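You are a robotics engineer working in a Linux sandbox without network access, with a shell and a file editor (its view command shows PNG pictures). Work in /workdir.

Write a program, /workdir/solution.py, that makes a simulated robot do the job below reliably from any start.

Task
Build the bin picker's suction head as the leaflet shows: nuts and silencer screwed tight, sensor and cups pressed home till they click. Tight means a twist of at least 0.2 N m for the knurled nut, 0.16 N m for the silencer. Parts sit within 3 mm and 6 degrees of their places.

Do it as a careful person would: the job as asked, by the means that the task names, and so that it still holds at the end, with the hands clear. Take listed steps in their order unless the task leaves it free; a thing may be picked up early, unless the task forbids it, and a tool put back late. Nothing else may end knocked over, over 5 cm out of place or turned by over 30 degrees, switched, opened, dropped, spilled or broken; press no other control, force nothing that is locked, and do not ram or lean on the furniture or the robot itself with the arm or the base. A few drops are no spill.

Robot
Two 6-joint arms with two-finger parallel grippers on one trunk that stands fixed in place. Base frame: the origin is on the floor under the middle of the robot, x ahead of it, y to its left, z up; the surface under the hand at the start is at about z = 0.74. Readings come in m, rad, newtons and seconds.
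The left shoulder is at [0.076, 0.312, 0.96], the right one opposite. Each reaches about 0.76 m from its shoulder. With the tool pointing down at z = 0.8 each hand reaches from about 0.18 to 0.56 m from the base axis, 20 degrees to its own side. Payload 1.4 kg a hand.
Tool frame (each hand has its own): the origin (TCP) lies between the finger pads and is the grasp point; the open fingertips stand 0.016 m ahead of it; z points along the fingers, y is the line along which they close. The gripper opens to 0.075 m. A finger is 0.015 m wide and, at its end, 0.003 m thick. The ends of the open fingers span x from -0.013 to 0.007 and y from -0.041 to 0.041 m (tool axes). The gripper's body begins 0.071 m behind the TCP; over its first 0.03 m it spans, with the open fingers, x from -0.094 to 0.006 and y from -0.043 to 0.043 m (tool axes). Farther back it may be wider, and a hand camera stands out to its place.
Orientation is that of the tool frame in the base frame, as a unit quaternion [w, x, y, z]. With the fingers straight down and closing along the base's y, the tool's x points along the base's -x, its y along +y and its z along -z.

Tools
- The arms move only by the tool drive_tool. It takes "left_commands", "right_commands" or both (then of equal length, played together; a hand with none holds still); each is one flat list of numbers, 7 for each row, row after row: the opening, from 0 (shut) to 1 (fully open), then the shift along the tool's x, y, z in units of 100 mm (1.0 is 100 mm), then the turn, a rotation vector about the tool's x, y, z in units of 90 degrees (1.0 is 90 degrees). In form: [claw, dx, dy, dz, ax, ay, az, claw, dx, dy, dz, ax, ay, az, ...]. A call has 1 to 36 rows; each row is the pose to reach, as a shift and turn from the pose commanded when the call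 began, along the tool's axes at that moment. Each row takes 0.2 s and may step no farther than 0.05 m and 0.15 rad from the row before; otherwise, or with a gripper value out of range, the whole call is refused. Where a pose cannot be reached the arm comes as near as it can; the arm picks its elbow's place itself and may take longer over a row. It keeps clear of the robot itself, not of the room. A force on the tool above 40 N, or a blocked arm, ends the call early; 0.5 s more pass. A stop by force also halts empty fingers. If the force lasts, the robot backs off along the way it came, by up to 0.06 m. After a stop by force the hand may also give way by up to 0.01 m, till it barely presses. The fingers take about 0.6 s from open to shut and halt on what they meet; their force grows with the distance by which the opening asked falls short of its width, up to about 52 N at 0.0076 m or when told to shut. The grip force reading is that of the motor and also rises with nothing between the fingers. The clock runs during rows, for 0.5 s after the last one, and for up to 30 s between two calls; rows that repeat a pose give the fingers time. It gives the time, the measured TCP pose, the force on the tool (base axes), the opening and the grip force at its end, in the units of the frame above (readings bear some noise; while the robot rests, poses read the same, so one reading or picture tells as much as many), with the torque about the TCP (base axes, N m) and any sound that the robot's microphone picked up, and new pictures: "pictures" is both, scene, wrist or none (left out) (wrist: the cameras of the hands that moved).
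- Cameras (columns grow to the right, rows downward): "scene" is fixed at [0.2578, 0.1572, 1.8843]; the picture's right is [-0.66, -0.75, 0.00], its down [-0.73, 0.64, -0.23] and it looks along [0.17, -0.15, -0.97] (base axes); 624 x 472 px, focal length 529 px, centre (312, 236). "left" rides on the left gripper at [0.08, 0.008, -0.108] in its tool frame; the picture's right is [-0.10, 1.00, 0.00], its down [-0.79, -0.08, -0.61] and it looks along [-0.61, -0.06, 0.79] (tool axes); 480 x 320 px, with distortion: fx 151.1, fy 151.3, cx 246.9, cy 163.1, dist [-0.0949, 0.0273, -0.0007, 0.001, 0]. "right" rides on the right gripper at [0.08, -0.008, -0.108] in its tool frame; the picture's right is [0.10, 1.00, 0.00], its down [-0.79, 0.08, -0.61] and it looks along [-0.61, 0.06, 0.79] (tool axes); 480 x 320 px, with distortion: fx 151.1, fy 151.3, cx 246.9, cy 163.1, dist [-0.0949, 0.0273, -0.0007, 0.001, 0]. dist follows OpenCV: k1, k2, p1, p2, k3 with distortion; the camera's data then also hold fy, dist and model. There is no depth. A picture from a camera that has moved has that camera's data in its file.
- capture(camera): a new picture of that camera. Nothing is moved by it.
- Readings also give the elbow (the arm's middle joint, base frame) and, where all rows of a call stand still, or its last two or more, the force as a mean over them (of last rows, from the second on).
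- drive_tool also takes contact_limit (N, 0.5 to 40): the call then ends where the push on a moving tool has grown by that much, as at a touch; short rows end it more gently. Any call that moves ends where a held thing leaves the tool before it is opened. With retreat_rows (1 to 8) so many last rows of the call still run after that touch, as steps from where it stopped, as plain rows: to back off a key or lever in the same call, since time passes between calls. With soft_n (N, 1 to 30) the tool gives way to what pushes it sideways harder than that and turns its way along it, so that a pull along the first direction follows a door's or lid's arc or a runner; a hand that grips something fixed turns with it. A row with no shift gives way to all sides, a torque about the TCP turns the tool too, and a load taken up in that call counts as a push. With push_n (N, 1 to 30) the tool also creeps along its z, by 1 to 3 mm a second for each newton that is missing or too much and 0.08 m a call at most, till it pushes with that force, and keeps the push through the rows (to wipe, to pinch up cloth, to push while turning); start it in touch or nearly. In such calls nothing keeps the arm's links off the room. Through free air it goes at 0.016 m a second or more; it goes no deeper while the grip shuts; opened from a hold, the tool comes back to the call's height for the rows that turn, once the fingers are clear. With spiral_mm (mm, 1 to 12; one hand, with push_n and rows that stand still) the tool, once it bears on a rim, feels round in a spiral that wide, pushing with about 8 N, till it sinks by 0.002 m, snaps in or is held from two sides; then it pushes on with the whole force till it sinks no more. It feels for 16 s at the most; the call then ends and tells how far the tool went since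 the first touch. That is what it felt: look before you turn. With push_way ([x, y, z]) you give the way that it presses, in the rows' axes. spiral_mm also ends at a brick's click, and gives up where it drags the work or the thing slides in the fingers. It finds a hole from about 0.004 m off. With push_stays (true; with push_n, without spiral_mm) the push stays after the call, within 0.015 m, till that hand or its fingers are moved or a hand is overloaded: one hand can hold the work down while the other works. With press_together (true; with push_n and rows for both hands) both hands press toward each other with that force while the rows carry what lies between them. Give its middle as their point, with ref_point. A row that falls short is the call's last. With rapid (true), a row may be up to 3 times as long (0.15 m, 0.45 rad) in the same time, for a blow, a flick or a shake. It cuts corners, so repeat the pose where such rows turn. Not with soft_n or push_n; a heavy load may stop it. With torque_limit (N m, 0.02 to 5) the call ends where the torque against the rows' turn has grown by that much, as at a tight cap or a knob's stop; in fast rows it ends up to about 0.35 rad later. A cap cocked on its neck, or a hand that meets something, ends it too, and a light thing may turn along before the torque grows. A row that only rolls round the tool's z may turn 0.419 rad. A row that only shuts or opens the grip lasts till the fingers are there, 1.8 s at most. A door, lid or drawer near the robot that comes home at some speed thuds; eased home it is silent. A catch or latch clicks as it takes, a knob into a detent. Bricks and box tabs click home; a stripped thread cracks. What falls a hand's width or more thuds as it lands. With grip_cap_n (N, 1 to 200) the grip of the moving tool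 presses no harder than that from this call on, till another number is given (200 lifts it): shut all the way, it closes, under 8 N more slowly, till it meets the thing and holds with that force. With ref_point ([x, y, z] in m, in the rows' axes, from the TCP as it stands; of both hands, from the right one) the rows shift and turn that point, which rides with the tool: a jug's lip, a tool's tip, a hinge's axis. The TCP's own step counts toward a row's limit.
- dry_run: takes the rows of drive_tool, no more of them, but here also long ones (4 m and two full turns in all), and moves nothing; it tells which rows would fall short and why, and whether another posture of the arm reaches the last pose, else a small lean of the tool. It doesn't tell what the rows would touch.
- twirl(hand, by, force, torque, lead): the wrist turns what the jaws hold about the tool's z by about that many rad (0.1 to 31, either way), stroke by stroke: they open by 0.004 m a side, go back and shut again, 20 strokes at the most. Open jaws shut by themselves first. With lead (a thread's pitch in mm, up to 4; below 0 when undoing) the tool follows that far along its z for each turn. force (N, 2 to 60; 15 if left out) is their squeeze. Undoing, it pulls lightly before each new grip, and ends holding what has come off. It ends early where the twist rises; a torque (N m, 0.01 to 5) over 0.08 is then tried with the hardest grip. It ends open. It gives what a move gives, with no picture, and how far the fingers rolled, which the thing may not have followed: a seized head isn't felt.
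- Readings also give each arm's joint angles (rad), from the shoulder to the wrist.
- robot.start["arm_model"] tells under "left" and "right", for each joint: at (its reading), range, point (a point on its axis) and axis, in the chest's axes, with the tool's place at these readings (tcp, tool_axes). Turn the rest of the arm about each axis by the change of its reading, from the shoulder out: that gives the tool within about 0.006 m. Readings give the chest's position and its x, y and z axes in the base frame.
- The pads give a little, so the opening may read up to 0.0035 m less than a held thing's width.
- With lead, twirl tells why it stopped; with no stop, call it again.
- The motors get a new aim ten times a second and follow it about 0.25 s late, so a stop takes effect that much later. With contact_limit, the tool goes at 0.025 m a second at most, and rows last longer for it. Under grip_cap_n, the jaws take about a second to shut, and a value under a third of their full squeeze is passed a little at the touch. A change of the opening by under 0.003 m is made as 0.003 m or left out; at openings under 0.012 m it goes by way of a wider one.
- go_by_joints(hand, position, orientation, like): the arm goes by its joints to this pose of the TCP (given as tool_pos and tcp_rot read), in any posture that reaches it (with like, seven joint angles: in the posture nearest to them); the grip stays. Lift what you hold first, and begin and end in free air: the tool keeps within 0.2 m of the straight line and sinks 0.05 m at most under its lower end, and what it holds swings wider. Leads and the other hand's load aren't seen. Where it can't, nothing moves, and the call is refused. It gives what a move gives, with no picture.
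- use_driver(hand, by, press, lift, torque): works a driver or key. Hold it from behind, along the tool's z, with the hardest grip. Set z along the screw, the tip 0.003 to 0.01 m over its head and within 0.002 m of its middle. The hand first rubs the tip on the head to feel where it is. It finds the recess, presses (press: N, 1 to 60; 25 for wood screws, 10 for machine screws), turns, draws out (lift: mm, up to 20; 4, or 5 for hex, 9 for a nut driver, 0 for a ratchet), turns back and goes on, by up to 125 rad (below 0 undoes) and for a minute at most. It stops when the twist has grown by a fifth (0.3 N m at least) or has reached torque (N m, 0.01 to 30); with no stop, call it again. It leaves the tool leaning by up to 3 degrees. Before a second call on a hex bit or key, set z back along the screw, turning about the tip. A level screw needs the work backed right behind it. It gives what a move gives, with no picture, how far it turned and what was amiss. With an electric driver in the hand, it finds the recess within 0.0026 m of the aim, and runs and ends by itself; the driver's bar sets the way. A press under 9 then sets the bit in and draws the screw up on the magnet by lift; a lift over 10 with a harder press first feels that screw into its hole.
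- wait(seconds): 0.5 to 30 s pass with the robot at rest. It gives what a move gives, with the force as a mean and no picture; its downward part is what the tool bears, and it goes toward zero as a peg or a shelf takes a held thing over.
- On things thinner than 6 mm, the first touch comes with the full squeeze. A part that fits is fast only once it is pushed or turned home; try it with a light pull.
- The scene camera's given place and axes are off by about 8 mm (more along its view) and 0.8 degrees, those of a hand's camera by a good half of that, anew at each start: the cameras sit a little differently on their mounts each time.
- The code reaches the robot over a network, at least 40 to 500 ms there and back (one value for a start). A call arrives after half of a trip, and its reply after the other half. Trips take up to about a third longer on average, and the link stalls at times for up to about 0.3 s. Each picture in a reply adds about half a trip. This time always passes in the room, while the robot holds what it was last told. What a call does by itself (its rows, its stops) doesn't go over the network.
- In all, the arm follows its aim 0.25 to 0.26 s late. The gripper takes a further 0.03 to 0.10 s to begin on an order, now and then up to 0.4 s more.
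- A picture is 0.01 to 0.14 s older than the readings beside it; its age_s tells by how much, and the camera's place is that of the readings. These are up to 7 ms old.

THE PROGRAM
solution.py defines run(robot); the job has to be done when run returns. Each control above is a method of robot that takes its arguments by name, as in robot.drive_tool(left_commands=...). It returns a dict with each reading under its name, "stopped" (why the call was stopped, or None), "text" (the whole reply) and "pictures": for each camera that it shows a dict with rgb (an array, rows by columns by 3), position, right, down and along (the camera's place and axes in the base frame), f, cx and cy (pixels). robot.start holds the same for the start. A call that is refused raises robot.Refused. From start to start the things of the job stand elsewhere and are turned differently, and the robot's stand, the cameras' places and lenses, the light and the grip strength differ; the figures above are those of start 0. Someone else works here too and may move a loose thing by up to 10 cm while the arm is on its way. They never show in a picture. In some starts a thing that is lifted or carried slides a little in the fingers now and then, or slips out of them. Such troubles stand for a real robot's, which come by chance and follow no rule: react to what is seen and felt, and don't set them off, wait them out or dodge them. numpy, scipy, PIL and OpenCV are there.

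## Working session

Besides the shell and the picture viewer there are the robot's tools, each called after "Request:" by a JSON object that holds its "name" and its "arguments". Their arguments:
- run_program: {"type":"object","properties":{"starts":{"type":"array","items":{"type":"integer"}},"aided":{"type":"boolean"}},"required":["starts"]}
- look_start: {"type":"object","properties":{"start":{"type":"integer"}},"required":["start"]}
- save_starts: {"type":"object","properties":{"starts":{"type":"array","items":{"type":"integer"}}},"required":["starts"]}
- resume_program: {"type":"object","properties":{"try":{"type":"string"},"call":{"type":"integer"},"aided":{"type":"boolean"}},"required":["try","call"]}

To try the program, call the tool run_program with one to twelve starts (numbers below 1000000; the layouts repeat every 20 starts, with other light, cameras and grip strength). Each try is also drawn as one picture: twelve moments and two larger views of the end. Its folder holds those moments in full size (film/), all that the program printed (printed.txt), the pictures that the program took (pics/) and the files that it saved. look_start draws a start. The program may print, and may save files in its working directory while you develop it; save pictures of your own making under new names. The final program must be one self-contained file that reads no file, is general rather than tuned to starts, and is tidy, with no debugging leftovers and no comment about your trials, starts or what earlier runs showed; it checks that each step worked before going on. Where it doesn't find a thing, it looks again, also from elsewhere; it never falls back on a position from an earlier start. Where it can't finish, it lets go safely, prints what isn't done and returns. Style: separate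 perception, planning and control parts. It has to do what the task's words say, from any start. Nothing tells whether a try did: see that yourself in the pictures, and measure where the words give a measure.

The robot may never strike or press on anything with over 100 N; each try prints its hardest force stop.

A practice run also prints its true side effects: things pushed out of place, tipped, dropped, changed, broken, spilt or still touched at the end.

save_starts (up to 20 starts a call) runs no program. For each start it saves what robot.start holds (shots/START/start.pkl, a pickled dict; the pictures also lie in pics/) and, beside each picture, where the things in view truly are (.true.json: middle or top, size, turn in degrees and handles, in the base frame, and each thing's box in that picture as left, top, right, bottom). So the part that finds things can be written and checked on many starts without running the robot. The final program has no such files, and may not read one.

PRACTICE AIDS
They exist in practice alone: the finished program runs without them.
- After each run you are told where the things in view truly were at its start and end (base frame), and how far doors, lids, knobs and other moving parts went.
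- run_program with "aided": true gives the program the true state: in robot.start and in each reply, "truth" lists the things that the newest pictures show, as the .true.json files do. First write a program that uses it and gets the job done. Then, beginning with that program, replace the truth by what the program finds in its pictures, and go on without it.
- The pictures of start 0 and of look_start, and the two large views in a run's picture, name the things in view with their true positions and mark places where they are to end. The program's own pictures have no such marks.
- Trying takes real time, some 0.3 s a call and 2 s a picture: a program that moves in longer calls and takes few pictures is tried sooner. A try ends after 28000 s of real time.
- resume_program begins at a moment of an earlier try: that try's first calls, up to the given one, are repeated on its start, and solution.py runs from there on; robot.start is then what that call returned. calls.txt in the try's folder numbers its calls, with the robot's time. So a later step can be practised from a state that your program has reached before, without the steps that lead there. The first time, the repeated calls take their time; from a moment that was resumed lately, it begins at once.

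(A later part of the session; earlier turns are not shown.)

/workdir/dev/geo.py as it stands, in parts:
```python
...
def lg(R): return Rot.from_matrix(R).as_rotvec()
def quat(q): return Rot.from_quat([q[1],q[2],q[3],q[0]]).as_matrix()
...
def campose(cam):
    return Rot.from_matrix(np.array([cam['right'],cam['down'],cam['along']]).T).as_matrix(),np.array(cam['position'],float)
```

View /workdir/start0/pics/000_scene.png

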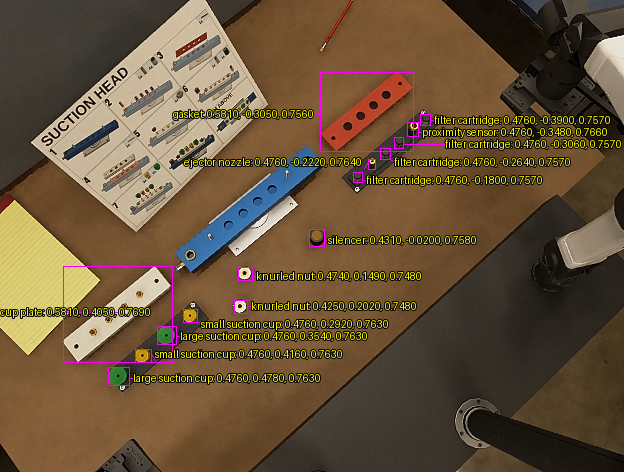

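```bash
cd /workdir; ls runs/003_start10 runs/003_start10/pics | head -80; cat dev/x1.py; cat sheet.py; cat shots/0/pics/000_scene.true.json | head -c 2500; cat dev/kcal2.py
```

```text
runs/003_start10:
calls.txt
film
film.png
log.pkl
pics
printed.txt
solution.py

runs/003_start10/pics:
000_left.json
000_left.png
000_right.json
000_right.png
000_scene.json
000_scene.png
002_right.json
002_right.png
002_scene.json
002_scene.png
003_right.json
003_right.png
004_right.json
004_right.png
005_right.json
005_right.png
007_right.json
007_right.png
007_scene.json
007_scene.png
008_right.json
008_right.png
009_right.json
009_right.png
010_right.json
010_right.png
012_right.json
012_right.png
013_right.json
013_right.png
014_right.json
014_right.png
016_right.json
016_right.png
017_right.json
017_right.png
017_scene.json
017_scene.png
018_right.json
018_right.png
019_right.json
019_right.png
020_right.json
020_right.png
023_left.json
023_left.png
025_left.json
025_left.png
026_left.json
026_left.png
027_left.json
027_left.png
027_scene.json
027_scene.png
028_left.json
028_left.png
029_left.json
029_left.png
030_left.json
030_left.png
032_left.json
032_left.png
033_left.json
033_left.png
034_left.json
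034_left.png
036_left.json
036_left.png
036_scene.json
036_scene.png
def run(robot):
    print(os.getcwd(),[a for a in dir(robot) if a[0]!='_'])
    b=Bot(robot)
    try:
        def shot(h,p,psi,th,pics='wrist'):
            r=b.go(h,p,tool(psi,th),pictures=pics,tag='shot')
            print(h,p,psi,th,*b.err(h),r['stopped'],r[h+'_wrist_force'],r[h+'_moment'],r['time_s'],round(LOG[-1][-1],2))
            return r
        b.go('left',[0.3,0.42,0.98],tool(0,0))
        r=shot('right',[0.42,-0.3,0.92],0,20,'both');print(r['text']);print(r.keys())
        for a in [([0.476,-0.35,0.83],0,0),([0.476,-0.306,0.82],0,20),([0.476,-0.222,0.82],20,35),([0.476,-0.18,0.80],30,35),([0.56,-0.25,0.86],0,25),([0.581,-0.305,0.81],0,25),
                  ([0.52,-0.2,0.90],20,20),([0.566,-0.11,0.86],20,25),([0.566,-0.05,0.87],25,30),([0.566,-0.01,0.85],30,35),([0.566,0.07,0.86],35,45),([0.566,0.11,0.85],38,48),([0.48,0.0,0.92],20,20),([0.43,-0.03,0.82],20,10),([0.40,-0.03,0.92],0,0)]:
            shot('right',*a,'both' if a[0][1] in(-0.18,0.11) else 'wrist')
        b.go('right',[0.3,-0.42,0.98],tool(0,0))
        for a in [([0.42,0.4,0.92],0,20),([0.476,0.416,0.83],0,0),([0.476,0.354,0.81],0,25),([0.476,0.292,0.81],-20,35),([0.56,0.36,0.86],0,25),([0.581,0.405,0.82],0,25),
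                  ([0.52,0.3,0.90],-20,20),([0.566,0.21,0.85],-10,15),([0.566,0.153,0.87],-15,25),([0.566,0.07,0.85],-25,35),([0.566,-0.01,0.85],-30,40),([0.48,0.1,0.92],-20,20),([0.43,0.13,0.80],-20,10),([0.40,0.13,0.92],0,0)]:
            shot('left',*a,'both' if a[0][1] in(0.292,-0.01) else 'wrist')
        for c in (0.7,0.4,0.0,1.0):
            r=b.rows('left',[b.cmd['left']]*3,[c]*3,pictures='wrist',tag='claw');print(c,r['left_width'],r['left_finger_force'],r['time_s'])
        r=robot.capture(camera='left');print(r.keys(),r['text'])
    finally: save()
import sys,cv2,numpy as np,glob
def sheet(fs,out='v/c.png',cols=3,s=1.3,box=None):
    ims=[]
    for f in fs:
        im=cv2.imread(f)
        if 'scene' not in f: im=im[::-1,::-1]
        if box: im=im[box[1]:box[3],box[0]:box[2]]
        im=cv2.resize(np.ascontiguousarray(im),None,fx=s,fy=s,interpolation=cv2.INTER_CUBIC)
        if ims and im.shape!=ims[0].shape: im=cv2.resize(im,ims[0].shape[1::-1])
        cv2.putText(im,f.split('/')[-1][:-4],(3,14),0,0.5,(0,255,255),1);ims.append(im)
    while len(ims)%cols: ims.append(ims[0]*0)
    cv2.imwrite(out,np.vstack([np.hstack(ims[i:i+cols]) for i in range(0,len(ims),cols)]))
if __name__=='__main__':
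    d=sys.argv[1];cols=int(sys.argv[2]);s=float(sys.argv[3]);box=eval(sys.argv[4])
    fs=[f for a in sys.argv[5:] for f in sorted(glob.glob(f'{d}/pics/{a}*.png'))]
    sheet(fs,'v/c.png',cols,s,box)
{"time_s": 0.0, "things": [{"name": "filter cartridge", "centre": [0.476, -0.18, 0.757], "size": [0.018, 0.018, 0.026], "yaw": -90.0, "tilt": 0, "foot_top_z": [0.744, 0.77], "box": [353, 172, 362, 182]}, {"name": "filter cartridge", "centre": [0.476, -0.264, 0.757], "size": [0.018, 0.018, 0.026], "yaw": -90.0, "tilt": 0, "foot_top_z": [0.744, 0.77], "box": [380, 148, 390, 159]}, {"name": "filter cartridge", "centre": [0.476, -0.306, 0.757], "size": [0.018, 0.018, 0.026], "yaw": -90.0, "tilt": 0, "foot_top_z": [0.744, 0.77], "box": [394, 137, 403, 148]}, {"name": "filter cartridge", "centre": [0.476, -0.39, 0.757], "size": [0.018, 0.018, 0.026], "yaw": -90.0, "tilt": 0, "foot_top_z": [0.744, 0.77], "box": [420, 114, 430, 125]}, {"name": "ejector nozzle", "centre": [0.476, -0.222, 0.764], "size": [0.013, 0.013, 0.04], "yaw": -90.0, "tilt": 0, "foot_top_z": [0.744, 0.784], "box": [368, 159, 375, 169]}, {"name": "gasket", "centre": [0.581, -0.305, 0.756], "size": [0.24, 0.056, 0.004], "yaw": -90.0, "tilt": 0, "foot_top_z": [0.754, 0.758], "box": [320, 72, 413, 151]}, {"name": "cup plate", "centre": [0.581, 0.405, 0.769], "size": [0.24, 0.056, 0.03], "yaw": -90.0, "tilt": 0, "foot_top_z": [0.754, 0.784], "box": [63, 266, 172, 362]}, {"name": "knurled nut", "centre": [0.474, 0.149, 0.748], "size": [0.028, 0.028, 0.016], "yaw": -90.0, "tilt": 0, "foot_top_z": [0.74, 0.756], "box": [238, 267, 252, 280]}, {"name": "knurled nut", "centre": [0.425, 0.202, 0.748], "size": [0.028, 0.028, 0.016], "yaw": -63.0, "tilt": 0, "foot_top_z": [0.74, 0.756], "box": [234, 300, 247, 313]}, {"name":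 "silencer", "centre": [0.431, -0.02, 0.758], "size": [0.032, 0.032, 0.036], "yaw": -59.0, "tilt": 0, "foot_top_z": [0.74, 0.776], "box": [309, 229, 324, 246]}, {"name": "proximity sensor", "centre": [0.476, -0.348, 0.766], "size": [0.018, 0.018, 0.044], "yaw": -90.0, "tilt": 0, "foot_top_z": [0.744, 0.788], "box": [407, 122, 418, 136]}, {"name": "large suction cup", "centre": [0.476, 0.478, 0.763], "size": [0.036, 0.036, 0.034], "yaw": -90.0, "tilt": 0, "foot_top_z": [0.746, 0.78], "box": [108, 367, 129, 385]}, {"name": "small suction cup", "centre": [0.476, 0.416, 0.763], "size": [0.027, 0.027, 0.034], "yaw": -90.0, "tilt": 0, "foot_top_z": [0.746, 0.78], "box": [135, 349, 151, 362]}, {"name": "small suction cup", "centre": [0.476, 0.292, 0.763], "size": [0.027, 0.027, 0.034], "yaw": -90.0, "tilt": 0, "foot_top_z": [0.746, 0.78], "box": [183, 309, 197, 322]}, {"name": "large suction cufrom fing import *
import sys;sys.path.insert(0,'..')
from kin import Kin,IDX
F=pickle.load(open('F.pkl','rb'))
def mountfit(Sh):
    Rm=np.mean([s['R'].T@campose(s['cam'])[0] for s in Sh],0);Rm=Rot.from_matrix(Rm).as_matrix();c0=np.mean([s['R'].T@(campose(s['cam'])[1]-s['p']) for s in Sh],0);c=c0.copy()
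    for rng in(10,8,5,3,2,1.5):
        M=[measure(s['cam'],Rm,c,fparts(F,s['w']),rng)[0] for s in Sh]
        P,q,n,g=[np.concatenate([m[k] for m in M]) for k in('P','q','n','g')];w=np.clip((g-6)/20,0,1)
        c=least_squares(lambda x:((project(Sh[0]['cam'],(P-x)@Rm)[0]-q)*n).sum(1)*w,c,loss='cauchy',f_scale=max(.3,rng/4),x_scale=1e-3).x
    return Rm,c,c0
G,S1=pickle.load(open('S1b.pkl','rb'));S2=pickle.load(open('S2.pkl','rb'))
L,SA=shots('../runs/003_start10/log.pkl')
for i in(32,33,34,35):
    s=[s for s in SA if s['i']==i];Rm,c,c0=mountfit(s);print(s[0]['w'],(Rm.T@(c-c0)*1e3).round(2))
for run,h,S in(('003_start10','right',S1),('003_start10','left',S1),('004_start15','right',S2[::4]+S2[-7:])):
    st=pickle.load(open(f'../runs/{run}/log.pkl','rb'))[0][2]
    K=Kin(st['arm_model'][h],np.array(st['chest position']))
    Sh=[s for s in S if s['h']==h]
    Rm,c,c0=mountfit([s for s in Sh if s['w']>.07]);print(run,h,'mount',(Rm.T@(c-c0)*1e3).round(2))
    Y=[];X=[]
    for s in Sh:
        q=s['q'][IDX];p,R,J,P=K.fk(q,True);ax=J[3:].T
        Rt=s['fit'][0]@Rm.T;pt=s['fit'][1]-Rt@c
        masses=[(1.3,(P[1]+P[2])/2,2),(1.0,(P[2]+P[3])/2,3),(.5,P[3],3),(.4,P[4],4),(.9,p+R@[-.044,0,-.11],6)]
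        g=np.array([sum(np.cross(c_-P[j],[0,0,-9.8*m])@ax[j] for m,c_,k in masses if j<k) for j in range(6)])
        y=np.r_[pt-s['p'],lg(Rt@s['R'].T)];Y.append(y)
        T=np.zeros((6,6));T[:3,:3]=R;T[3:,3:]=R
        X.append(np.c_[J,T,(J*g)[:,1:4]])
        qq,e=K.ik(pt,Rt,q);q0,e=K.ik(s['p'],s['R'],q)
        print(s['i'],q.round(2),(y[:3]*1e3).round(1),np.degrees(R.T@y[3:]).round(1),'dq',np.degrees(qq-q0).round(2))
    W=np.r_[[1e3]*3,[200]*3];A=np.vstack([x*W[:,None] for x in X]);b=np.concatenate([y*W for y in Y])
    for nm,sg in(('joints',[.05]*6+[.002]*3+[.01]*3+[1e-6]*3),('tool',[1e-6]*6+[.01]*3+[.1]*3+[1e-6]*3),('both',[.03]*6+[.003]*3+[.06]*3+[1e-6]*3),('all',[.03]*6+[.003]*3+[.06]*3+[.002,.002,.01])):
        x=np.linalg.solve(A.T@A+np.diag(1/np.square(sg)),A.T@b);r=(b-A@x).reshape(-1,6)
        print(nm,r.std(0).round(2),np.degrees(x[:6]).round(2),(x[6:9]*1e3).round(1),np.degrees(x[9:]).round(2))
```

```bash
cd /workdir; python3 sheet.py runs/003_start10 3 1.3 None 002_right 004_right 008_right 010_right 013_right 018_right 023_left 026_left 028_left
```

```text
(no output)
```

View /workdir/v/c.png

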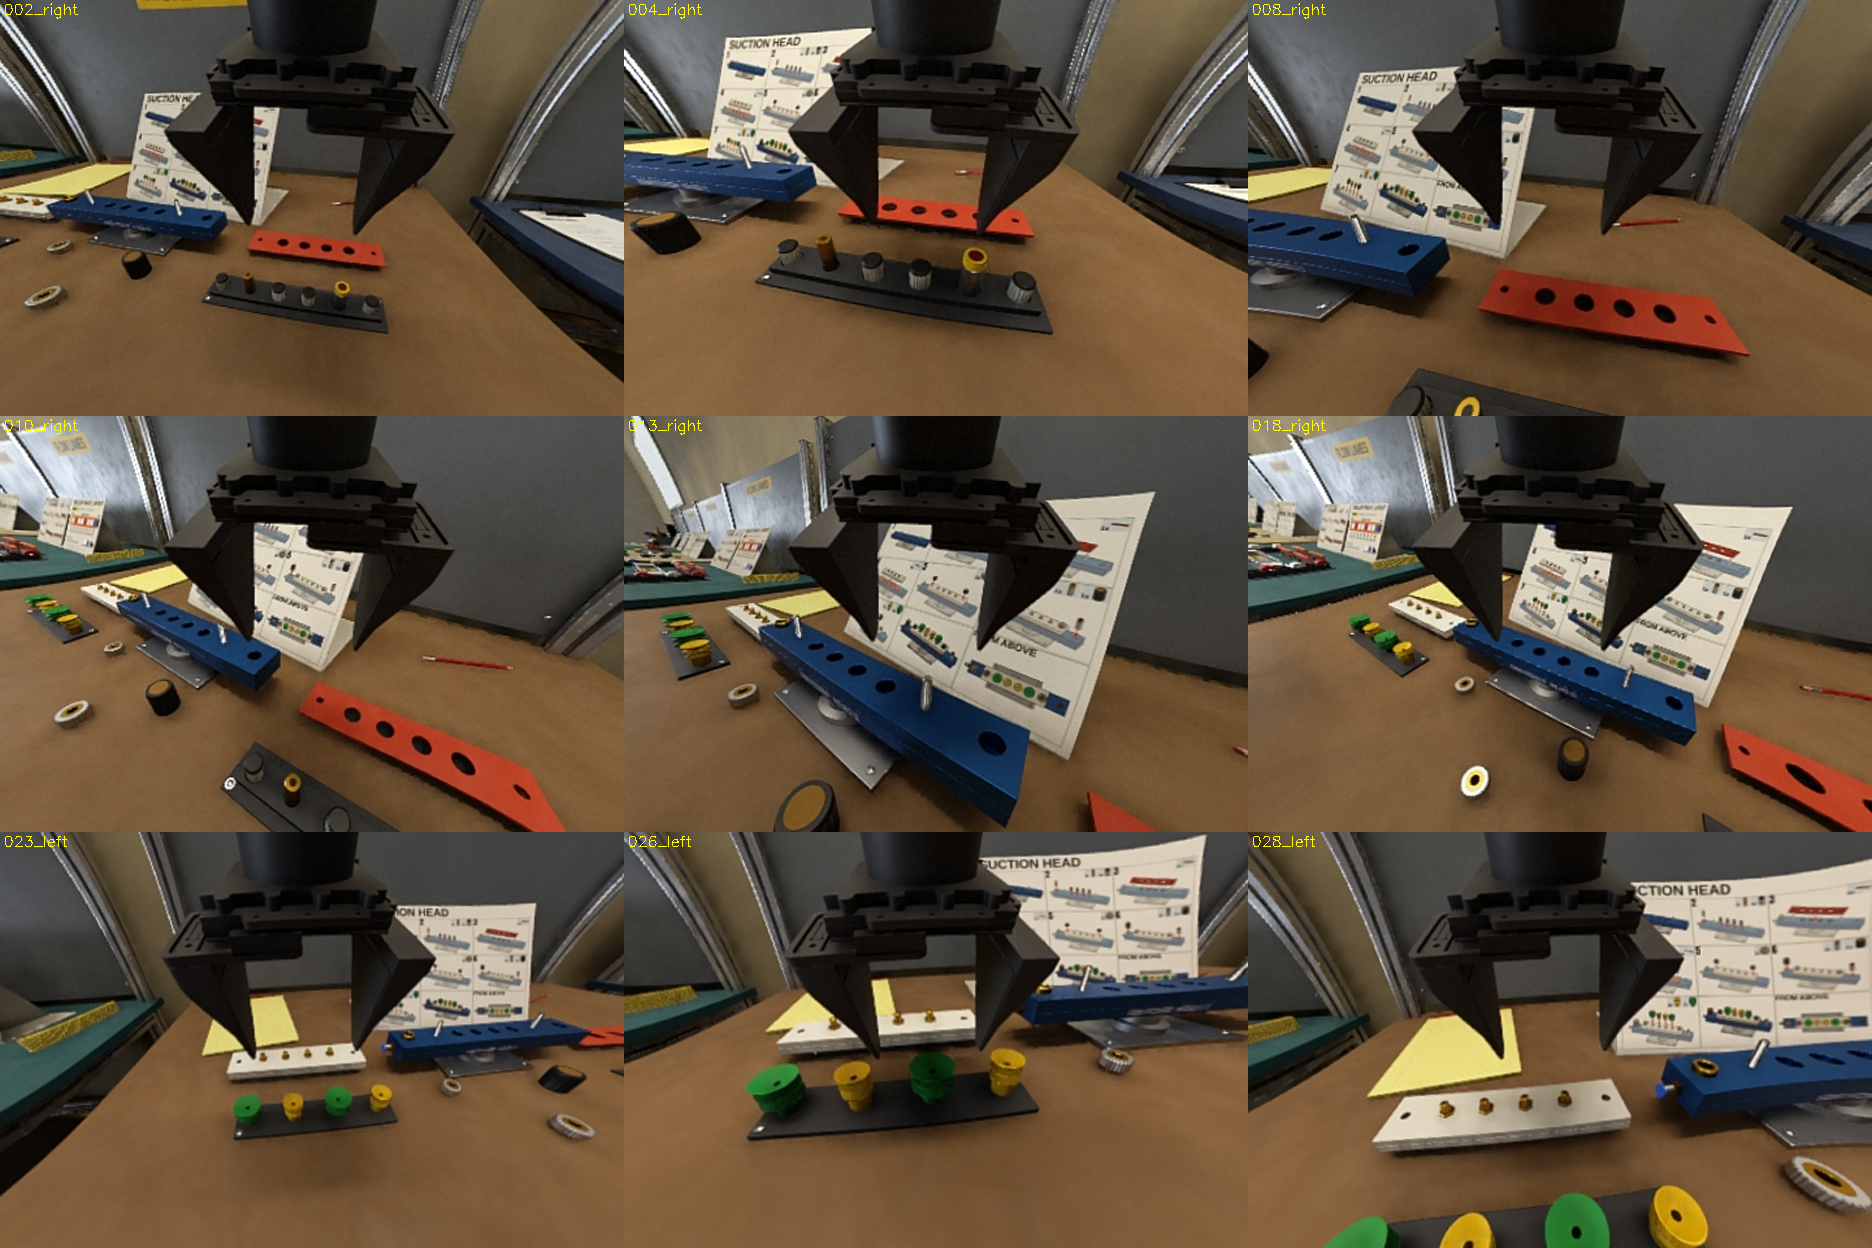

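```bash
cd /workdir/dev; python3 -c "
import pickle
G,S=pickle.load(open('S1b.pkl','rb'));print({k:round(float(v),4) for k,v in G.items()})
print(pickle.load(open('F.pkl','rb')))
s=pickle.load(open('../shots/0/start.pkl','rb'));print(s.keys());print(s['arm_model']);print({k:v for k,v in s['pictures']['left'].items() if k!='rgb'})
"; python3 kcal2.py | grep -v dq
```

```text
{'mx': 0.5657, 'my': 0.0497, 'mw': 0.0266, 'ml': 0.1817, 'mz0': 0.0344, 'mz1': 0.0639, 'pr': 0.0093, 'p1': 0.02, 'p2': 0.06, 'sy': 0.1599, 'sr': 0.0091, 'sty': 0.1038, 'str': 0.0017, 'stz': 0.0265, 'poy': 0.1602, 'por': 0.0107, 'poz': 0.0076, 'pob': 0.0067, 'bw': 0.055, 'bl': 0.0813, 'bz': 0.005, 'gh': 0.0103, 'gs': 0.0045, 'gy': 0.104, 'plz': 0.0302, 'pls': 0.0044, 'nr': 0.004, 'nh': 0.006, 'nz': 0.003, 'rx': 0.4762, 'ry': -0.2851, 'rw': 0.0257, 'rl': 0.1276, 'rz': 0.004, 'r2w': 0.0151, 'r2l': 0.12, 'r2z': 0.0119, 'fcap': 0.0034, 'scap': 0.0072, 'sred': 0.0055, 'cx': 0.4763, 'cy': 0.3851, 'cw': 0.0259, 'cl': 0.1151, 'cz': 0.0051, 'lr': 0.0181, 'smr': 0.0136, 'cupz': 0.04, 'lz': 0.034, 'lr0': 0.012, 'smr0': 0.009, 'gx': 0.581, 'gyy': -0.305, 'px': 0.581, 'pyy': 0.405, 'nutr': 0.0135, 'nutz0': 0.0041, 'nuti': 0.0088, 'silr': 0.0155, 'silt': 0.0108, 'fr': 0.0089, 'nozr': 0.0063, 'senr': 0.009, 'gw': 0.0276, 'gl': 0.1198, 'pw': 0.0279, 'pl': 0.1202}
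{'o0': np.float64(0.0025174606417026767), 'o1': np.float64(0.003953984784111815), 'o2': np.float64(0.0056147620264758195), 'o3': np.float64(0.008369384865397851), 'o4': np.float64(0.014726345834157502), 'i0': np.float64(-0.004580567425788847), 'i1': np.float64(-0.014290794049077175), 'i2': np.float64(-0.024659294922693222), 'i3': np.float64(-0.035818530728500574), 'tip': np.float64(0.01599979991543856)}
dict_keys(['stopped', 'text', 'time_s', 'left_tool_pos', 'left_tcp_rot', 'left_wrist_force', 'left_moment', 'left_width', 'left_finger_force', 'left_joint angles', 'left_elbow', 'right_tool_pos', 'right_tcp_rot', 'right_wrist_force', 'right_moment', 'right_width', 'right_finger_force', 'right_joint angles', 'right_elbow', 'chest position', 'chest axes', 'pictures', 'arm_model'])
{'left': {'at': [-0.66567, 0.07208, 0.0, 1.69, 1.37078, 1.58336, -0.65816], 'range': [[-2.58309, 3.01942], [-1.53589, 2.05949], [0.0, 0.0], [0.03491, 3.05433], [-1.53589, 1.53589], [0.03491, 3.10669], [-2.05949, 2.05949]], 'point': [[0.06, 0.3, -0.0409], [0.0757, 0.3123, 0.0], [0.0757, 0.3123, 0.0], [0.0907, 0.3241, 0.2633], [0.2888, 0.4797, 0.2757], [0.3204, 0.5045, 0.202], [0.2893, 0.4806, 0.1664]], 'axis': [[0.0, 0.0, -1.0], [-0.6176, 0.7865, 0.0], [0.0, 0.0, 0.0], [-0.6176, 0.7865, 0.0], [-0.6176, 0.7865, 0.0], [0.7865, 0.6176, 0.0088], [0.0009, -0.0153, 0.9999]], 'slides': [False, False, False, False, False, False, False], 'tcp': [0.2452, 0.4823, 0.0354], 'tool_axes': [[-1.0, -0.0075, 0.0008], [-0.0075, 0.9999, 0.0153], [-0.0009, 0.0153, -0.9999]]}, 'right': {'at': [-0.4948, 0.08552, 0.0, 1.67342, 1.37602, 1.5797, -0.49218], 'range': [[-2.58309, 3.01942], [-1.53589, 2.05949], [0.0, 0.0], [0.03491, 3.05433], [-1.53589, 1.53589], [0.03491, 3.10669], [-2.05949, 2.05949]], 'point': [[0.06, -0.3,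 -0.0409], [0.0776, -0.3095, 0.0], [0.0776, -0.3095, 0.0], [0.0974, -0.3202, 0.263], [0.3191, -0.4398, 0.2762], [0.3543, -0.4588, 0.2024], [0.3196, -0.4404, 0.1669]], 'axis': [[0.0, 0.0, 1.0], [0.4748, 0.8801, 0.0], [0.0, 0.0, 0.0], [0.4748, 0.8801, 0.0], [0.4748, 0.8801, 0.0], [-0.8801, 0.4748, -0.0066], [0.0016, -0.011, -0.9999]], 'slides': [False, False, False, False, False, False, False], 'tcp': [0.2758, -0.4417, 0.0358], 'tool_axes': [[-1.0, 0.0026, -0.0017], [0.0026, 0.9999, -0.011], [0.0016, -0.011, -0.9999]]}}
{'position': array([0.1653, 0.4872, 1.1033]), 'right': array([0.09  , 0.9958, 0.0159]), 'down': array([ 0.7886, -0.0811,  0.6094]), 'along': array([ 0.6082, -0.0424, -0.7927]), 'f': 151.1, 'cx': 246.9, 'cy': 163.1, 'fy': 151.3, 'dist': array([-0.0949,  0.0273, -0.0007,  0.001 ,  0.    ]), 'model': 'radial', 'age_s': 0.104}
0.075 [ 2.12 -1.71 -4.19]
0.0529 [ 1.99 -1.89 -2.74]
0.03 [ 1.93 -1.91 -1.47]
0.0 [  2.24  -2.15 -20.44]
003_start10 right mount [-0.14  2.96  0.27]
joints [0.68 1.24 2.13 1.08 0.79 0.57] [-0.2  -0.05  0.56 -2.62 -1.97 -3.63] [ 6.1 -1.2 -6.4] [ 0.55 -0.78 -0.07  0.    0.    0.  ]
tool [0.92 1.74 2.4  1.39 1.61 0.59] [ 0.  0. -0. -0. -0. -0.] [-1.1  0.1 -3.5] [-1.32 -2.88 -3.54  0.   -0.   -0.  ]
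both [0.65 1.26 2.1  1.08 0.78 0.57] [-0.23  0.06  0.44 -2.68 -2.16 -1.37] [ 6.7 -3.1 -6.9] [ 0.73 -0.72 -2.36  0.    0.    0.  ]
all [0.67 1.2  1.54 0.91 0.7  0.56] [-0.11 -2.57  1.41 -3.27 -1.46 -1.18] [ 6.8 -2.3 -2.9] [ 0.07 -0.32 -2.43  0.13 -0.    0.36]
003_start10 left mount [ 2.22 -1.89 -4.37]
joints [0.69 1.4  0.56 0.59 0.36 0.42] [ 0.03  0.86 -0.9   1.64  0.34 -0.03] [-3.6 -0.5 -0.9] [-0.03 -0.62  0.03 -0.    0.    0.  ]
tool [0.84 1.74 1.04 1.47 0.59 0.48] [-0.  0.  0.  0.  0. -0.] [ 1.1 -0.   1.1] [-0.23  0.95  0.03  0.    0.    0.  ]
both [0.68 1.38 0.58 0.55 0.36 0.41] [ 0.02  0.88 -0.88  1.76  0.34  0.08] [-4.4 -0.5 -1. ] [-0.03 -0.8   0.15 -0.    0.    0.  ]
all [0.63 1.36 0.42 0.51 0.41 0.4 ] [-0.    1.06 -1.09  1.75  0.18  0.03] [-4.2 -0.2 -0.3] [-0.19 -0.84  0.13 -0.02  0.01  0.37]
004_start15 right mount [ 7.42 -2.42  0.91]
joints [0.76 1.11 1.81 0.39 0.61 0.31] [-0.78  2.41 -2.15  2.34  1.07  0.08] [-2.2  1.  -6. ] [-0.43  1.46 -0.06  0.    0.   -0.  ]
tool [0.75 2.73 4.02 1.58 0.77 0.32] [-0.  0.  0.  0. -0. -0.] [ 7.8 -9.   2.8] [0.89 4.1  0.65 0.   0.   0.  ]
both [0.7  1.06 1.75 0.58 0.56 0.3 ] [-1.02  2.54 -2.08  1.2   1.07  0.54] [ 1.1  2.9 -7.9] [-0.57  2.41 -0.74  0.    0.   -0.  ]
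all [0.59 1.01 1.67 0.37 0.39 0.31] [-0.74  0.59 -1.13  2.04  1.82  0.52] [-1.3  2.5 -4.3] [-1.2   1.72 -0.46  0.11 -0.14  0.27]
```

```bash
cd /workdir/dev; cat x2.py; python3 - <<'E'
from model0 import *
L=pickle.load(open('../runs/004_start15/log.pkl','rb'))
S2={s['i']:s for s in pickle.load(open('S2.pkl','rb'))}
h='right';prev=None
for i,e in enumerate(L[1:],1):
    r=e[2]
    if h+'_tool_pos' not in r: continue
    c=e[3][h];p=np.array(r[h+'_tool_pos']);R=quat(r[h+'_tcp_rot'])
    t=''
    if i in S2:
        s=S2[i];Rc,cc=campose(s['cam']);Rm=R.T@Rc;cm=R.T@(cc-p)
        Rt=s['fit'][0]@Rm.T;pt=s['fit'][1]-Rt@cm;t=((pt-p)*1e3).round(1)
    print(i,e[0][11:],((c[0]-[.566,-.05,.86])*1e3).round(1),((p-c[0])*1e3).round(1),np.degrees(lg(R@c[1].T)).round(1),t,r['time_s'])
E
```

```text
def run(robot):
    b=Bot(robot);h='right'
    try:
        b.go('left',[0.3,0.42,0.98],tool(0,0))
        p0=np.array([0.566,0.03,0.845]);R=tool(30,36)
        b.go(h,p0+[-.05,-.05,.06],R)
        b.go(h,p0,R,pictures='wrist',tag='a')
        az=np.arctan2(.33,.506);rad=np.array([np.cos(az),np.sin(az),0]);tan=np.array([-rad[1],rad[0],0]);Z=np.array([0,0,1.])
        for nm,d in(('tan',tan),('rad',rad),('z',Z)):
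            for k in [1.5,3,4.5,6,4.5,3,1.5,0,-1.5,-3,-4.5,-6,-4.5,-3,-1.5,0]:
                b.go(h,p0+d*k/1e3,R,hold=1,pictures='wrist',tag=nm)
        rng=np.random.default_rng(0)
        for t in range(10):
            p=p0+rng.uniform(-.006,.006,3)+[0,0,.004]
            ps=[]
            per=1 if t<5 else 2
            for k in range(8):
                a=(1-k/8)*(-1)**k
                ps+=[(p+a*(.005*tan+.006*Z),rv(a*np.radians(1.0)*(Z+rad*.5+tan*1.0))@R)]*per
            b.rows(h,ps+[(p,R)]*2,pictures='wrist',tag='dith')
        # stiffness on the table
        for th,x in((30,.50),(0,.42)):
            R=tool(35,th);p=np.array([x,-.08 if th else -.1,.80])
            p=np.array([.44,-.08,.80]) if th else np.array([.36,-.2,.80])
            b.claw[h]=0;b.go(h,p+[0,0,.08],R);b.go(h,p,R,pictures='wrist',tag='pre')
            for z in np.arange(.765,.69,-.005):
                r=b.go(h,[p[0],p[1],z],R,hold=2,tag='press',pictures='wrist' if round(z*1000)%20==0 else 'none')
                print(round(z,3),*b.err(h),r[h+'_tool_pos'],r[h+'_mean force'] if h+'_mean force' in r else None,r[h+'_moment'],r['stopped'])
                if r['stopped'] or abs(r[h+'_wrist_force'][2])>24: break
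            b.go(h,p,R,tag='up');print(*b.err(h))
            r=b.go(h,[p[0],p[1],.73],R,hold=0,contact_limit=4,tag='touch');print(r['text'][:100],r['stopped'],r[h+'_tool_pos'],r[h+'_wrist_force'])
            c=b.cmd[h];r=b.rows(h,[(c[0]+[0,0,.03],R)]*3);print(r[h+'_tool_pos'],r[h+'_tcp_rot'])
            b.cmd[h]=b.pose(h)
    finally: save()
1  [-252.5  -66.4  137.1] [0.1 0.2 0. ] [ 0.  -0.2 -0. ]  2.4
2  [-50.  30.  45.] [-0.5  1.   2.1] [-0.2 -0.1  0. ]  5.2
3 a [  0.  80. -15.] [ 1.1 -0.6  2.5] [-0.1 -0.3  0.4] [ -2.3  -5.9 -12.7] 7.0
4 tan [ -0.8  81.3 -15. ] [ 1.4 -1.3 -0.1] [-0.  -0.2 -0. ] [ -2.2  -6.1 -13.1] 8.2
5 tan [ -1.6  82.5 -15. ] [ 0.  -2.5 -2.6] [-0.3  0.1  0. ] [ -2.5  -6.1 -13. ] 9.2
6 tan [ -2.5  83.8 -15. ] [-0.2 -2.  -2.3] [-0.2  0.1  0.2] [ -2.3  -6.  -12.8] 10.3
7 tan [ -3.3  85.  -15. ] [-0.1 -1.7 -2.1] [-0.3  0.1  0. ] [ -2.3  -6.2 -12.9] 11.3
8 tan [ -2.5  83.8 -15. ] [-0.6 -1.1 -1.9] [-0.2  0.  -0.1] [ -2.5  -5.3 -13.1] 12.4
9 tan [ -1.6  82.5 -15. ] [-0.7 -0.9 -2.3] [-0.1  0.  -0.1] [ -3.2  -4.3 -12.9] 13.4
10 tan [ -0.8  81.3 -15. ] [-0.4  0.  -1.5] [-0.2 -0.1 -0.2] [ -3.6  -3.8 -12.6] 14.5
11 tan [  0.  80. -15.] [0.7 1.1 1. ] [ 0.  -0.3 -0.2] [ -3.7  -3.7 -13.1] 15.5
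12 tan [  0.8  78.7 -15. ] [0.5 1.7 0.6] [ 0.  -0.3 -0.2] [ -3.9  -3.9 -12.8] 16.6
13 tan [  1.6  77.5 -15. ] [1.3 1.9 2.8] [-0.  -0.5 -0.3] [ -3.6  -4.  -12.7] 17.6
14 tan [  2.5  76.2 -15. ] [1.2 2.3 3.1] [-0.  -0.5 -0.3] [ -3.9  -3.7 -13.5] 18.7
15 tan [  3.3  75.  -15. ] [1.  0.8 0.8] [-0.  -0.4 -0.3] [ -3.6  -4.  -12.8] 19.8
16 tan [  2.5  76.2 -15. ] [ 1.6 -0.   0.9] [-0.  -0.4 -0.3] [ -3.1  -4.6 -12.7] 20.8
17 tan [  1.6  77.5 -15. ] [ 2.2 -0.5  1. ] [-0.1 -0.4 -0.2] [ -2.8  -4.9 -12.9] 21.9
18 tan [  0.8  78.7 -15. ] [ 2.3 -1.   0.4] [-0.1 -0.3 -0.2] [ -2.2  -5.9 -12.8] 22.9
19 tan [  0.  80. -15.] [ 0.3 -0.8 -1.5] [-0.3 -0.   0. ] [ -2.3  -6.1 -13.1] 24.0
20 rad [  1.3  80.8 -15. ] [-0.5 -1.1 -1. ] [-0.1 -0.1 -0.1] [ -2.2  -6.  -13. ] 25.1
21 rad [  2.5  81.6 -15. ] [ 0.7 -0.7  2.2] [ 0.1 -0.5 -0. ] [ -2.4  -6.  -12.9] 26.1
22 rad [  3.8  82.5 -15. ] [ 0.6 -0.8  2.1] [ 0.1 -0.5 -0. ] [ -2.4  -6.  -12.9] 27.2
23 rad [  5.   83.3 -15. ] [ 1.1 -0.1  2.1] [ 0.1 -0.5 -0. ] [ -2.7  -5.7 -12.6] 28.2
24 rad [  3.8  82.5 -15. ] [ 1.3 -0.5 -1.1] [-0.  -0.2 -0. ] [ -3.   -5.4 -13.4] 29.3
25 rad [  2.5  81.6 -15. ] [ 1.3 -1.  -3.1] [-0.2  0.  -0.1] [ -3.2  -5.  -13.5] 30.4
26 rad [  1.3  80.8 -15. ] [-0.1 -0.8 -4.7] [-0.3  0.2  0. ] [ -2.6  -5.9 -13.1] 31.4
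27 rad [  0.  80. -15.] [ 0.  -0.9 -4.9] [-0.3  0.2  0. ] [ -2.9  -5.6 -13.2] 32.5
28 rad [ -1.3  79.2 -15. ] [-0.1 -1.2 -5.4] [-0.3  0.2  0. ] [ -2.8  -5.4 -13.1] 33.5
29 rad [ -2.5  78.4 -15. ] [ 0.1 -0.7 -4.5] [-0.3  0.2  0. ] [ -2.6  -5.4 -13. ] 34.6
30 rad [ -3.8  77.5 -15. ] [ 0.3 -0.5 -3.7] [-0.3  0.2  0. ] [ -2.6  -5.3 -13.2] 35.7
31 rad [ -5.   76.7 -15. ] [ 0.5 -2.5 -4.2] [-0.3  0.3 -0.1] [ -3.8  -3.8 -12.8] 36.7
32 rad [ -3.8  77.5 -15. ] [-0.  -1.5 -2.4] [-0.2  0.  -0.1] [ -2.5  -4.8 -12.4] 37.8
33 rad [ -2.5  78.4 -15. ] [ 0.3 -1.   1.6] [ 0.  -0.4 -0.2] [ -2.7  -5.  -12.8] 38.8
34 rad [ -1.3  79.2 -15. ] [ 0.6 -1.2  1.6] [ 0.  -0.4 -0.2] [ -2.6  -4.8 -12.6] 39.9
35 rad [  0.  80. -15.] [ 1.1 -0.9  1.4] [ 0.2 -0.5 -0.1] [ -2.8  -4.8 -12.7] 41.0
36 z [  0.   80.  -13.5] [ 1.  -0.6  0.7] [ 0.2 -0.5 -0.1] [ -2.5  -5.2 -13. ] 42.0
37 z [  0.  80. -12.] [ 0.2 -0.8  0.9] [-0.  -0.3 -0.1] [ -2.4  -5.1 -12.8] 43.1
38 z [  0.   80.  -10.5] [-0.1 -0.9  0. ] [-0.  -0.2 -0. ] [ -2.5  -5.  -12.9] 44.2
39 z [ 0. 80. -9.] [-0.4 -1.1 -1.5] [-0.1 -0.1 -0. ] [ -2.6  -5.4 -13. ] 45.2
40 z [  0.   80.  -10.5] [ 0.3 -0.3  1.9] [-0.  -0.3 -0.1] [ -2.7  -5.2 -12.9] 46.3
41 z [  0.  80. -12.] [0.3 0.8 3. ] [ 0.  -0.4 -0.1] [ -2.   -6.3 -12.5] 47.3
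42 z [  0.   80.  -13.5] [1.  0.2 3.7] [ 0.  -0.4 -0.1] [ -2.5  -5.3 -12.7] 48.4
43 z [  0.  80. -15.] [ 0.6 -0.4  2.8] [-0.  -0.3 -0.1] [ -2.6  -5.2 -12.9] 49.4
44 z [  0.   80.  -16.5] [1.  0.  4.4] [ 0.1 -0.5 -0.2] [ -2.6  -5.2 -12.7] 50.5
45 z [  0.  80. -18.] [ 0.6 -0.4  2.4] [-0.  -0.3 -0.1] [ -2.6  -5.1 -12.3] 51.5
46 z [  0.   80.  -19.5] [0.9 0.1 4.3] [ 0.  -0.4 -0.1] [ -2.8  -5.5 -12.3] 52.6
47 z [  0.  80. -21.] [0.7 0.  2.7] [-0.  -0.2 -0. ] [ -2.5  -5.5 -12.5] 53.7
48 z [  0.   80.  -19.5] [-0.3  0.1  0.8] [-0.1 -0.1 -0. ] [ -2.3  -5.5 -12.8] 54.8
49 z [  0.  80. -18.] [0.3 0.2 0.6] [-0.  -0.3 -0.1] [ -2.1  -5.7 -12.8] 55.8
50 z [  0.   80.  -16.5] [1.3 0.9 2. ] [ 0.1 -0.4 -0. ] [ -2.5  -5.8 -12.7] 56.9
51 z [  0.  80. -15.] [0.9 0.7 0.8] [-0.  -0.3 -0.1] [ -2.4  -5.6 -12.7] 57.9
52 dith [  1.6  77.2 -16.5] [1.1 1.5 2.4] [ 0.1 -0.2  0.1] [ -3.6  -4.  -12.8] 60.6
53 dith [-5.8 83.8 -6. ] [-0.7 -1.  -0.4] [-0.2  0.1  0.1] [ -2.7  -5.6 -12.8] 63.2
54 dith [  1.3  82.8 -10.5] [ 0.9 -0.8 -1.6] [-0.2 -0.   0.2] [ -3.5  -4.3 -13. ] 65.9
55 dith [  5.2  83.8 -17. ] [-0.1  0.2  1.6] [0.1 0.1 0. ] [ -4.   -4.3 -13.1] 68.6
56 dith [ 4.3 74.4 -8.2] [-0.8 -1.  -2.2] [-0.1 -0.1 -0.1] [ -3.6  -4.1 -12.8] 71.3
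57 dith [ -3.9  84.4 -10.5] [-0.1 -1.6 -3.5] [-0.3  0.1  0. ] [ -2.9  -5.2 -13.1] 75.5
58 dith [ -2.4  79.1 -16.7] [ 0.  -1.6 -1.7] [-0.1 -0.1 -0.1] [ -3.1  -4.2 -12.9] 79.9
59 dith [-4.5 82.  -9.2] [ 0.8 -0.6 -1.2] [0.1 0.1 0. ] [ -2.7  -5.2 -12.9] 84.1
60 dith [ 1.4 78.6 -5. ] [-0.4 -0.3 -2.6] [-0.1  0.2  0.1] [ -3.7  -4.2 -13. ] 88.4
61 dith [ 5.8 82.2 -9.2] [ 0.3 -0.6 -2.3] [ 0. -0. -0.] [ -3.7  -4.8 -13. ] 92.7
62  [-126.  -30.   20.] [-1.7 -0.7 -0.8] [-0.4  0.1 -0.4]  94.9
63 pre [-126.  -30.  -60.] [ 2.3 -0.1  2.9] [ 0.1 -0.4  0.1] [-4.5 -3.9 -9.3] 96.5
64 press [-126.  -30.  -95.] [1.7 0.6 2.7] [ 0.1 -0.5 -0.1]  98.0
65 press [-126.  -30. -100.] [1.  0.6 4.2] [ 0.1 -0.5 -0.1] [-3.7 -4.9 -8.7] 99.2
66 press [-126.  -30. -105.] [1.2 0.3 8.7] [ 0.1 -0.4  0.1]  100.5
67 press [-126.  -30. -110.] [ 1.1  0.7 13. ] [ 0.1 -0.4  0.1]  101.7
68 press [-126.  -30. -115.] [ 0.9  1.  17.5] [ 0.1 -0.3  0.2]  102.9
69 press [-126.  -30. -120.] [ 0.9  0.8 22.1] [ 0.1 -0.3  0.2] [-3.6 -5.1 -6.5] 104.1
70 press [-126.  -30. -125.] [ 1.2  0.7 26.3] [ 0.  -0.1  0.1]  105.3
71 press [-126.  -30. -130.] [ 1.3  0.5 30.8] [ 0.  -0.1  0.1]  106.5
72 press [-126.  -30. -135.] [ 1.   0.8 35.4] [ 0.  -0.1  0.1]  107.8
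73 up [-126.  -30.  -60.] [ 0.2  1.1 -0.2] [-0.1  0.2  0.1]  109.4
74 touch [-126.  -30. -130.] [-1.   0.8 47.4] [-0.   0.1  0.1]  111.3
75  [-126.  -30. -100.] [-1.3 -0.6 46.2] [-0.1  0.2  0.1]  112.5
76  [-206. -150.   20.] [2.2 2.7 2.4] [ 0.3  0.3 -0.1]  114.7
77 pre [-206. -150.  -60.] [2.7 2.8 5.6] [ 0.4 -0.5  0. ] [-4.8 -2.1  0.6] 116.3
78 press [-206. -150.  -95.] [2.9 2.7 5. ] [ 0.3 -0.6  0. ]  117.8
79 press [-206. -150. -100.] [3.1 2.4 3. ] [ 0.2 -0.4 -0.1] [-5.4 -1.6  1. ] 119.0
80 press [-206. -150. -105.] [3.  2.4 4.7] [ 0.3 -0.6 -0.1]  120.2
81 press [-206. -150. -110.] [2.8 2.2 4.1] [ 0.2 -0.4 -0.1]  121.5
82 press [-206. -150. -115.] [2.8 1.9 8.7] [ 0.3 -0.5 -0.1]  122.7
83 press [-206. -150. -120.] [ 3.   2.1 13.2] [ 0.3 -0.5 -0.1] [-6.2 -1.5  2. ] 123.9
84 press [-206. -150. -125.] [ 2.9  2.2 17.7] [ 0.3 -0.5 -0.1]  125.1
85 press [-206. -150. -130.] [ 3.   2.4 22.2] [ 0.2 -0.2 -0.1]  126.3
86 press [-206. -150. -135.] [ 3.1  2.1 26.6] [ 0.  -0.1 -0.1]  127.5
87 press [-206. -150. -140.] [ 3.2  2.1 31.1] [ 0.1  0.  -0.1] [-6.1 -1.5  4.1] 128.8
88 press [-206. -150. -145.] [ 3.2  2.2 35.4] [-0.   0.1 -0.1]  130.0
89 press [-206. -150. -150.] [ 3.2  2.4 40. ] [-0.1  0.2 -0.1]  131.2
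90 up [-206. -150.  -60.] [-0.6 -0.3 -2.6] [ 0.  -0.1 -0.1]  133.1
91 touch [-206. -150. -130.] [ 3.1  0.7 35.6] [ 0.3 -0.5 -0.2]  135.5
92  [-206. -150. -100.] [ 1.9 -0.1 35.9] [ 0.  -0.1 -0.1]  136.7
```

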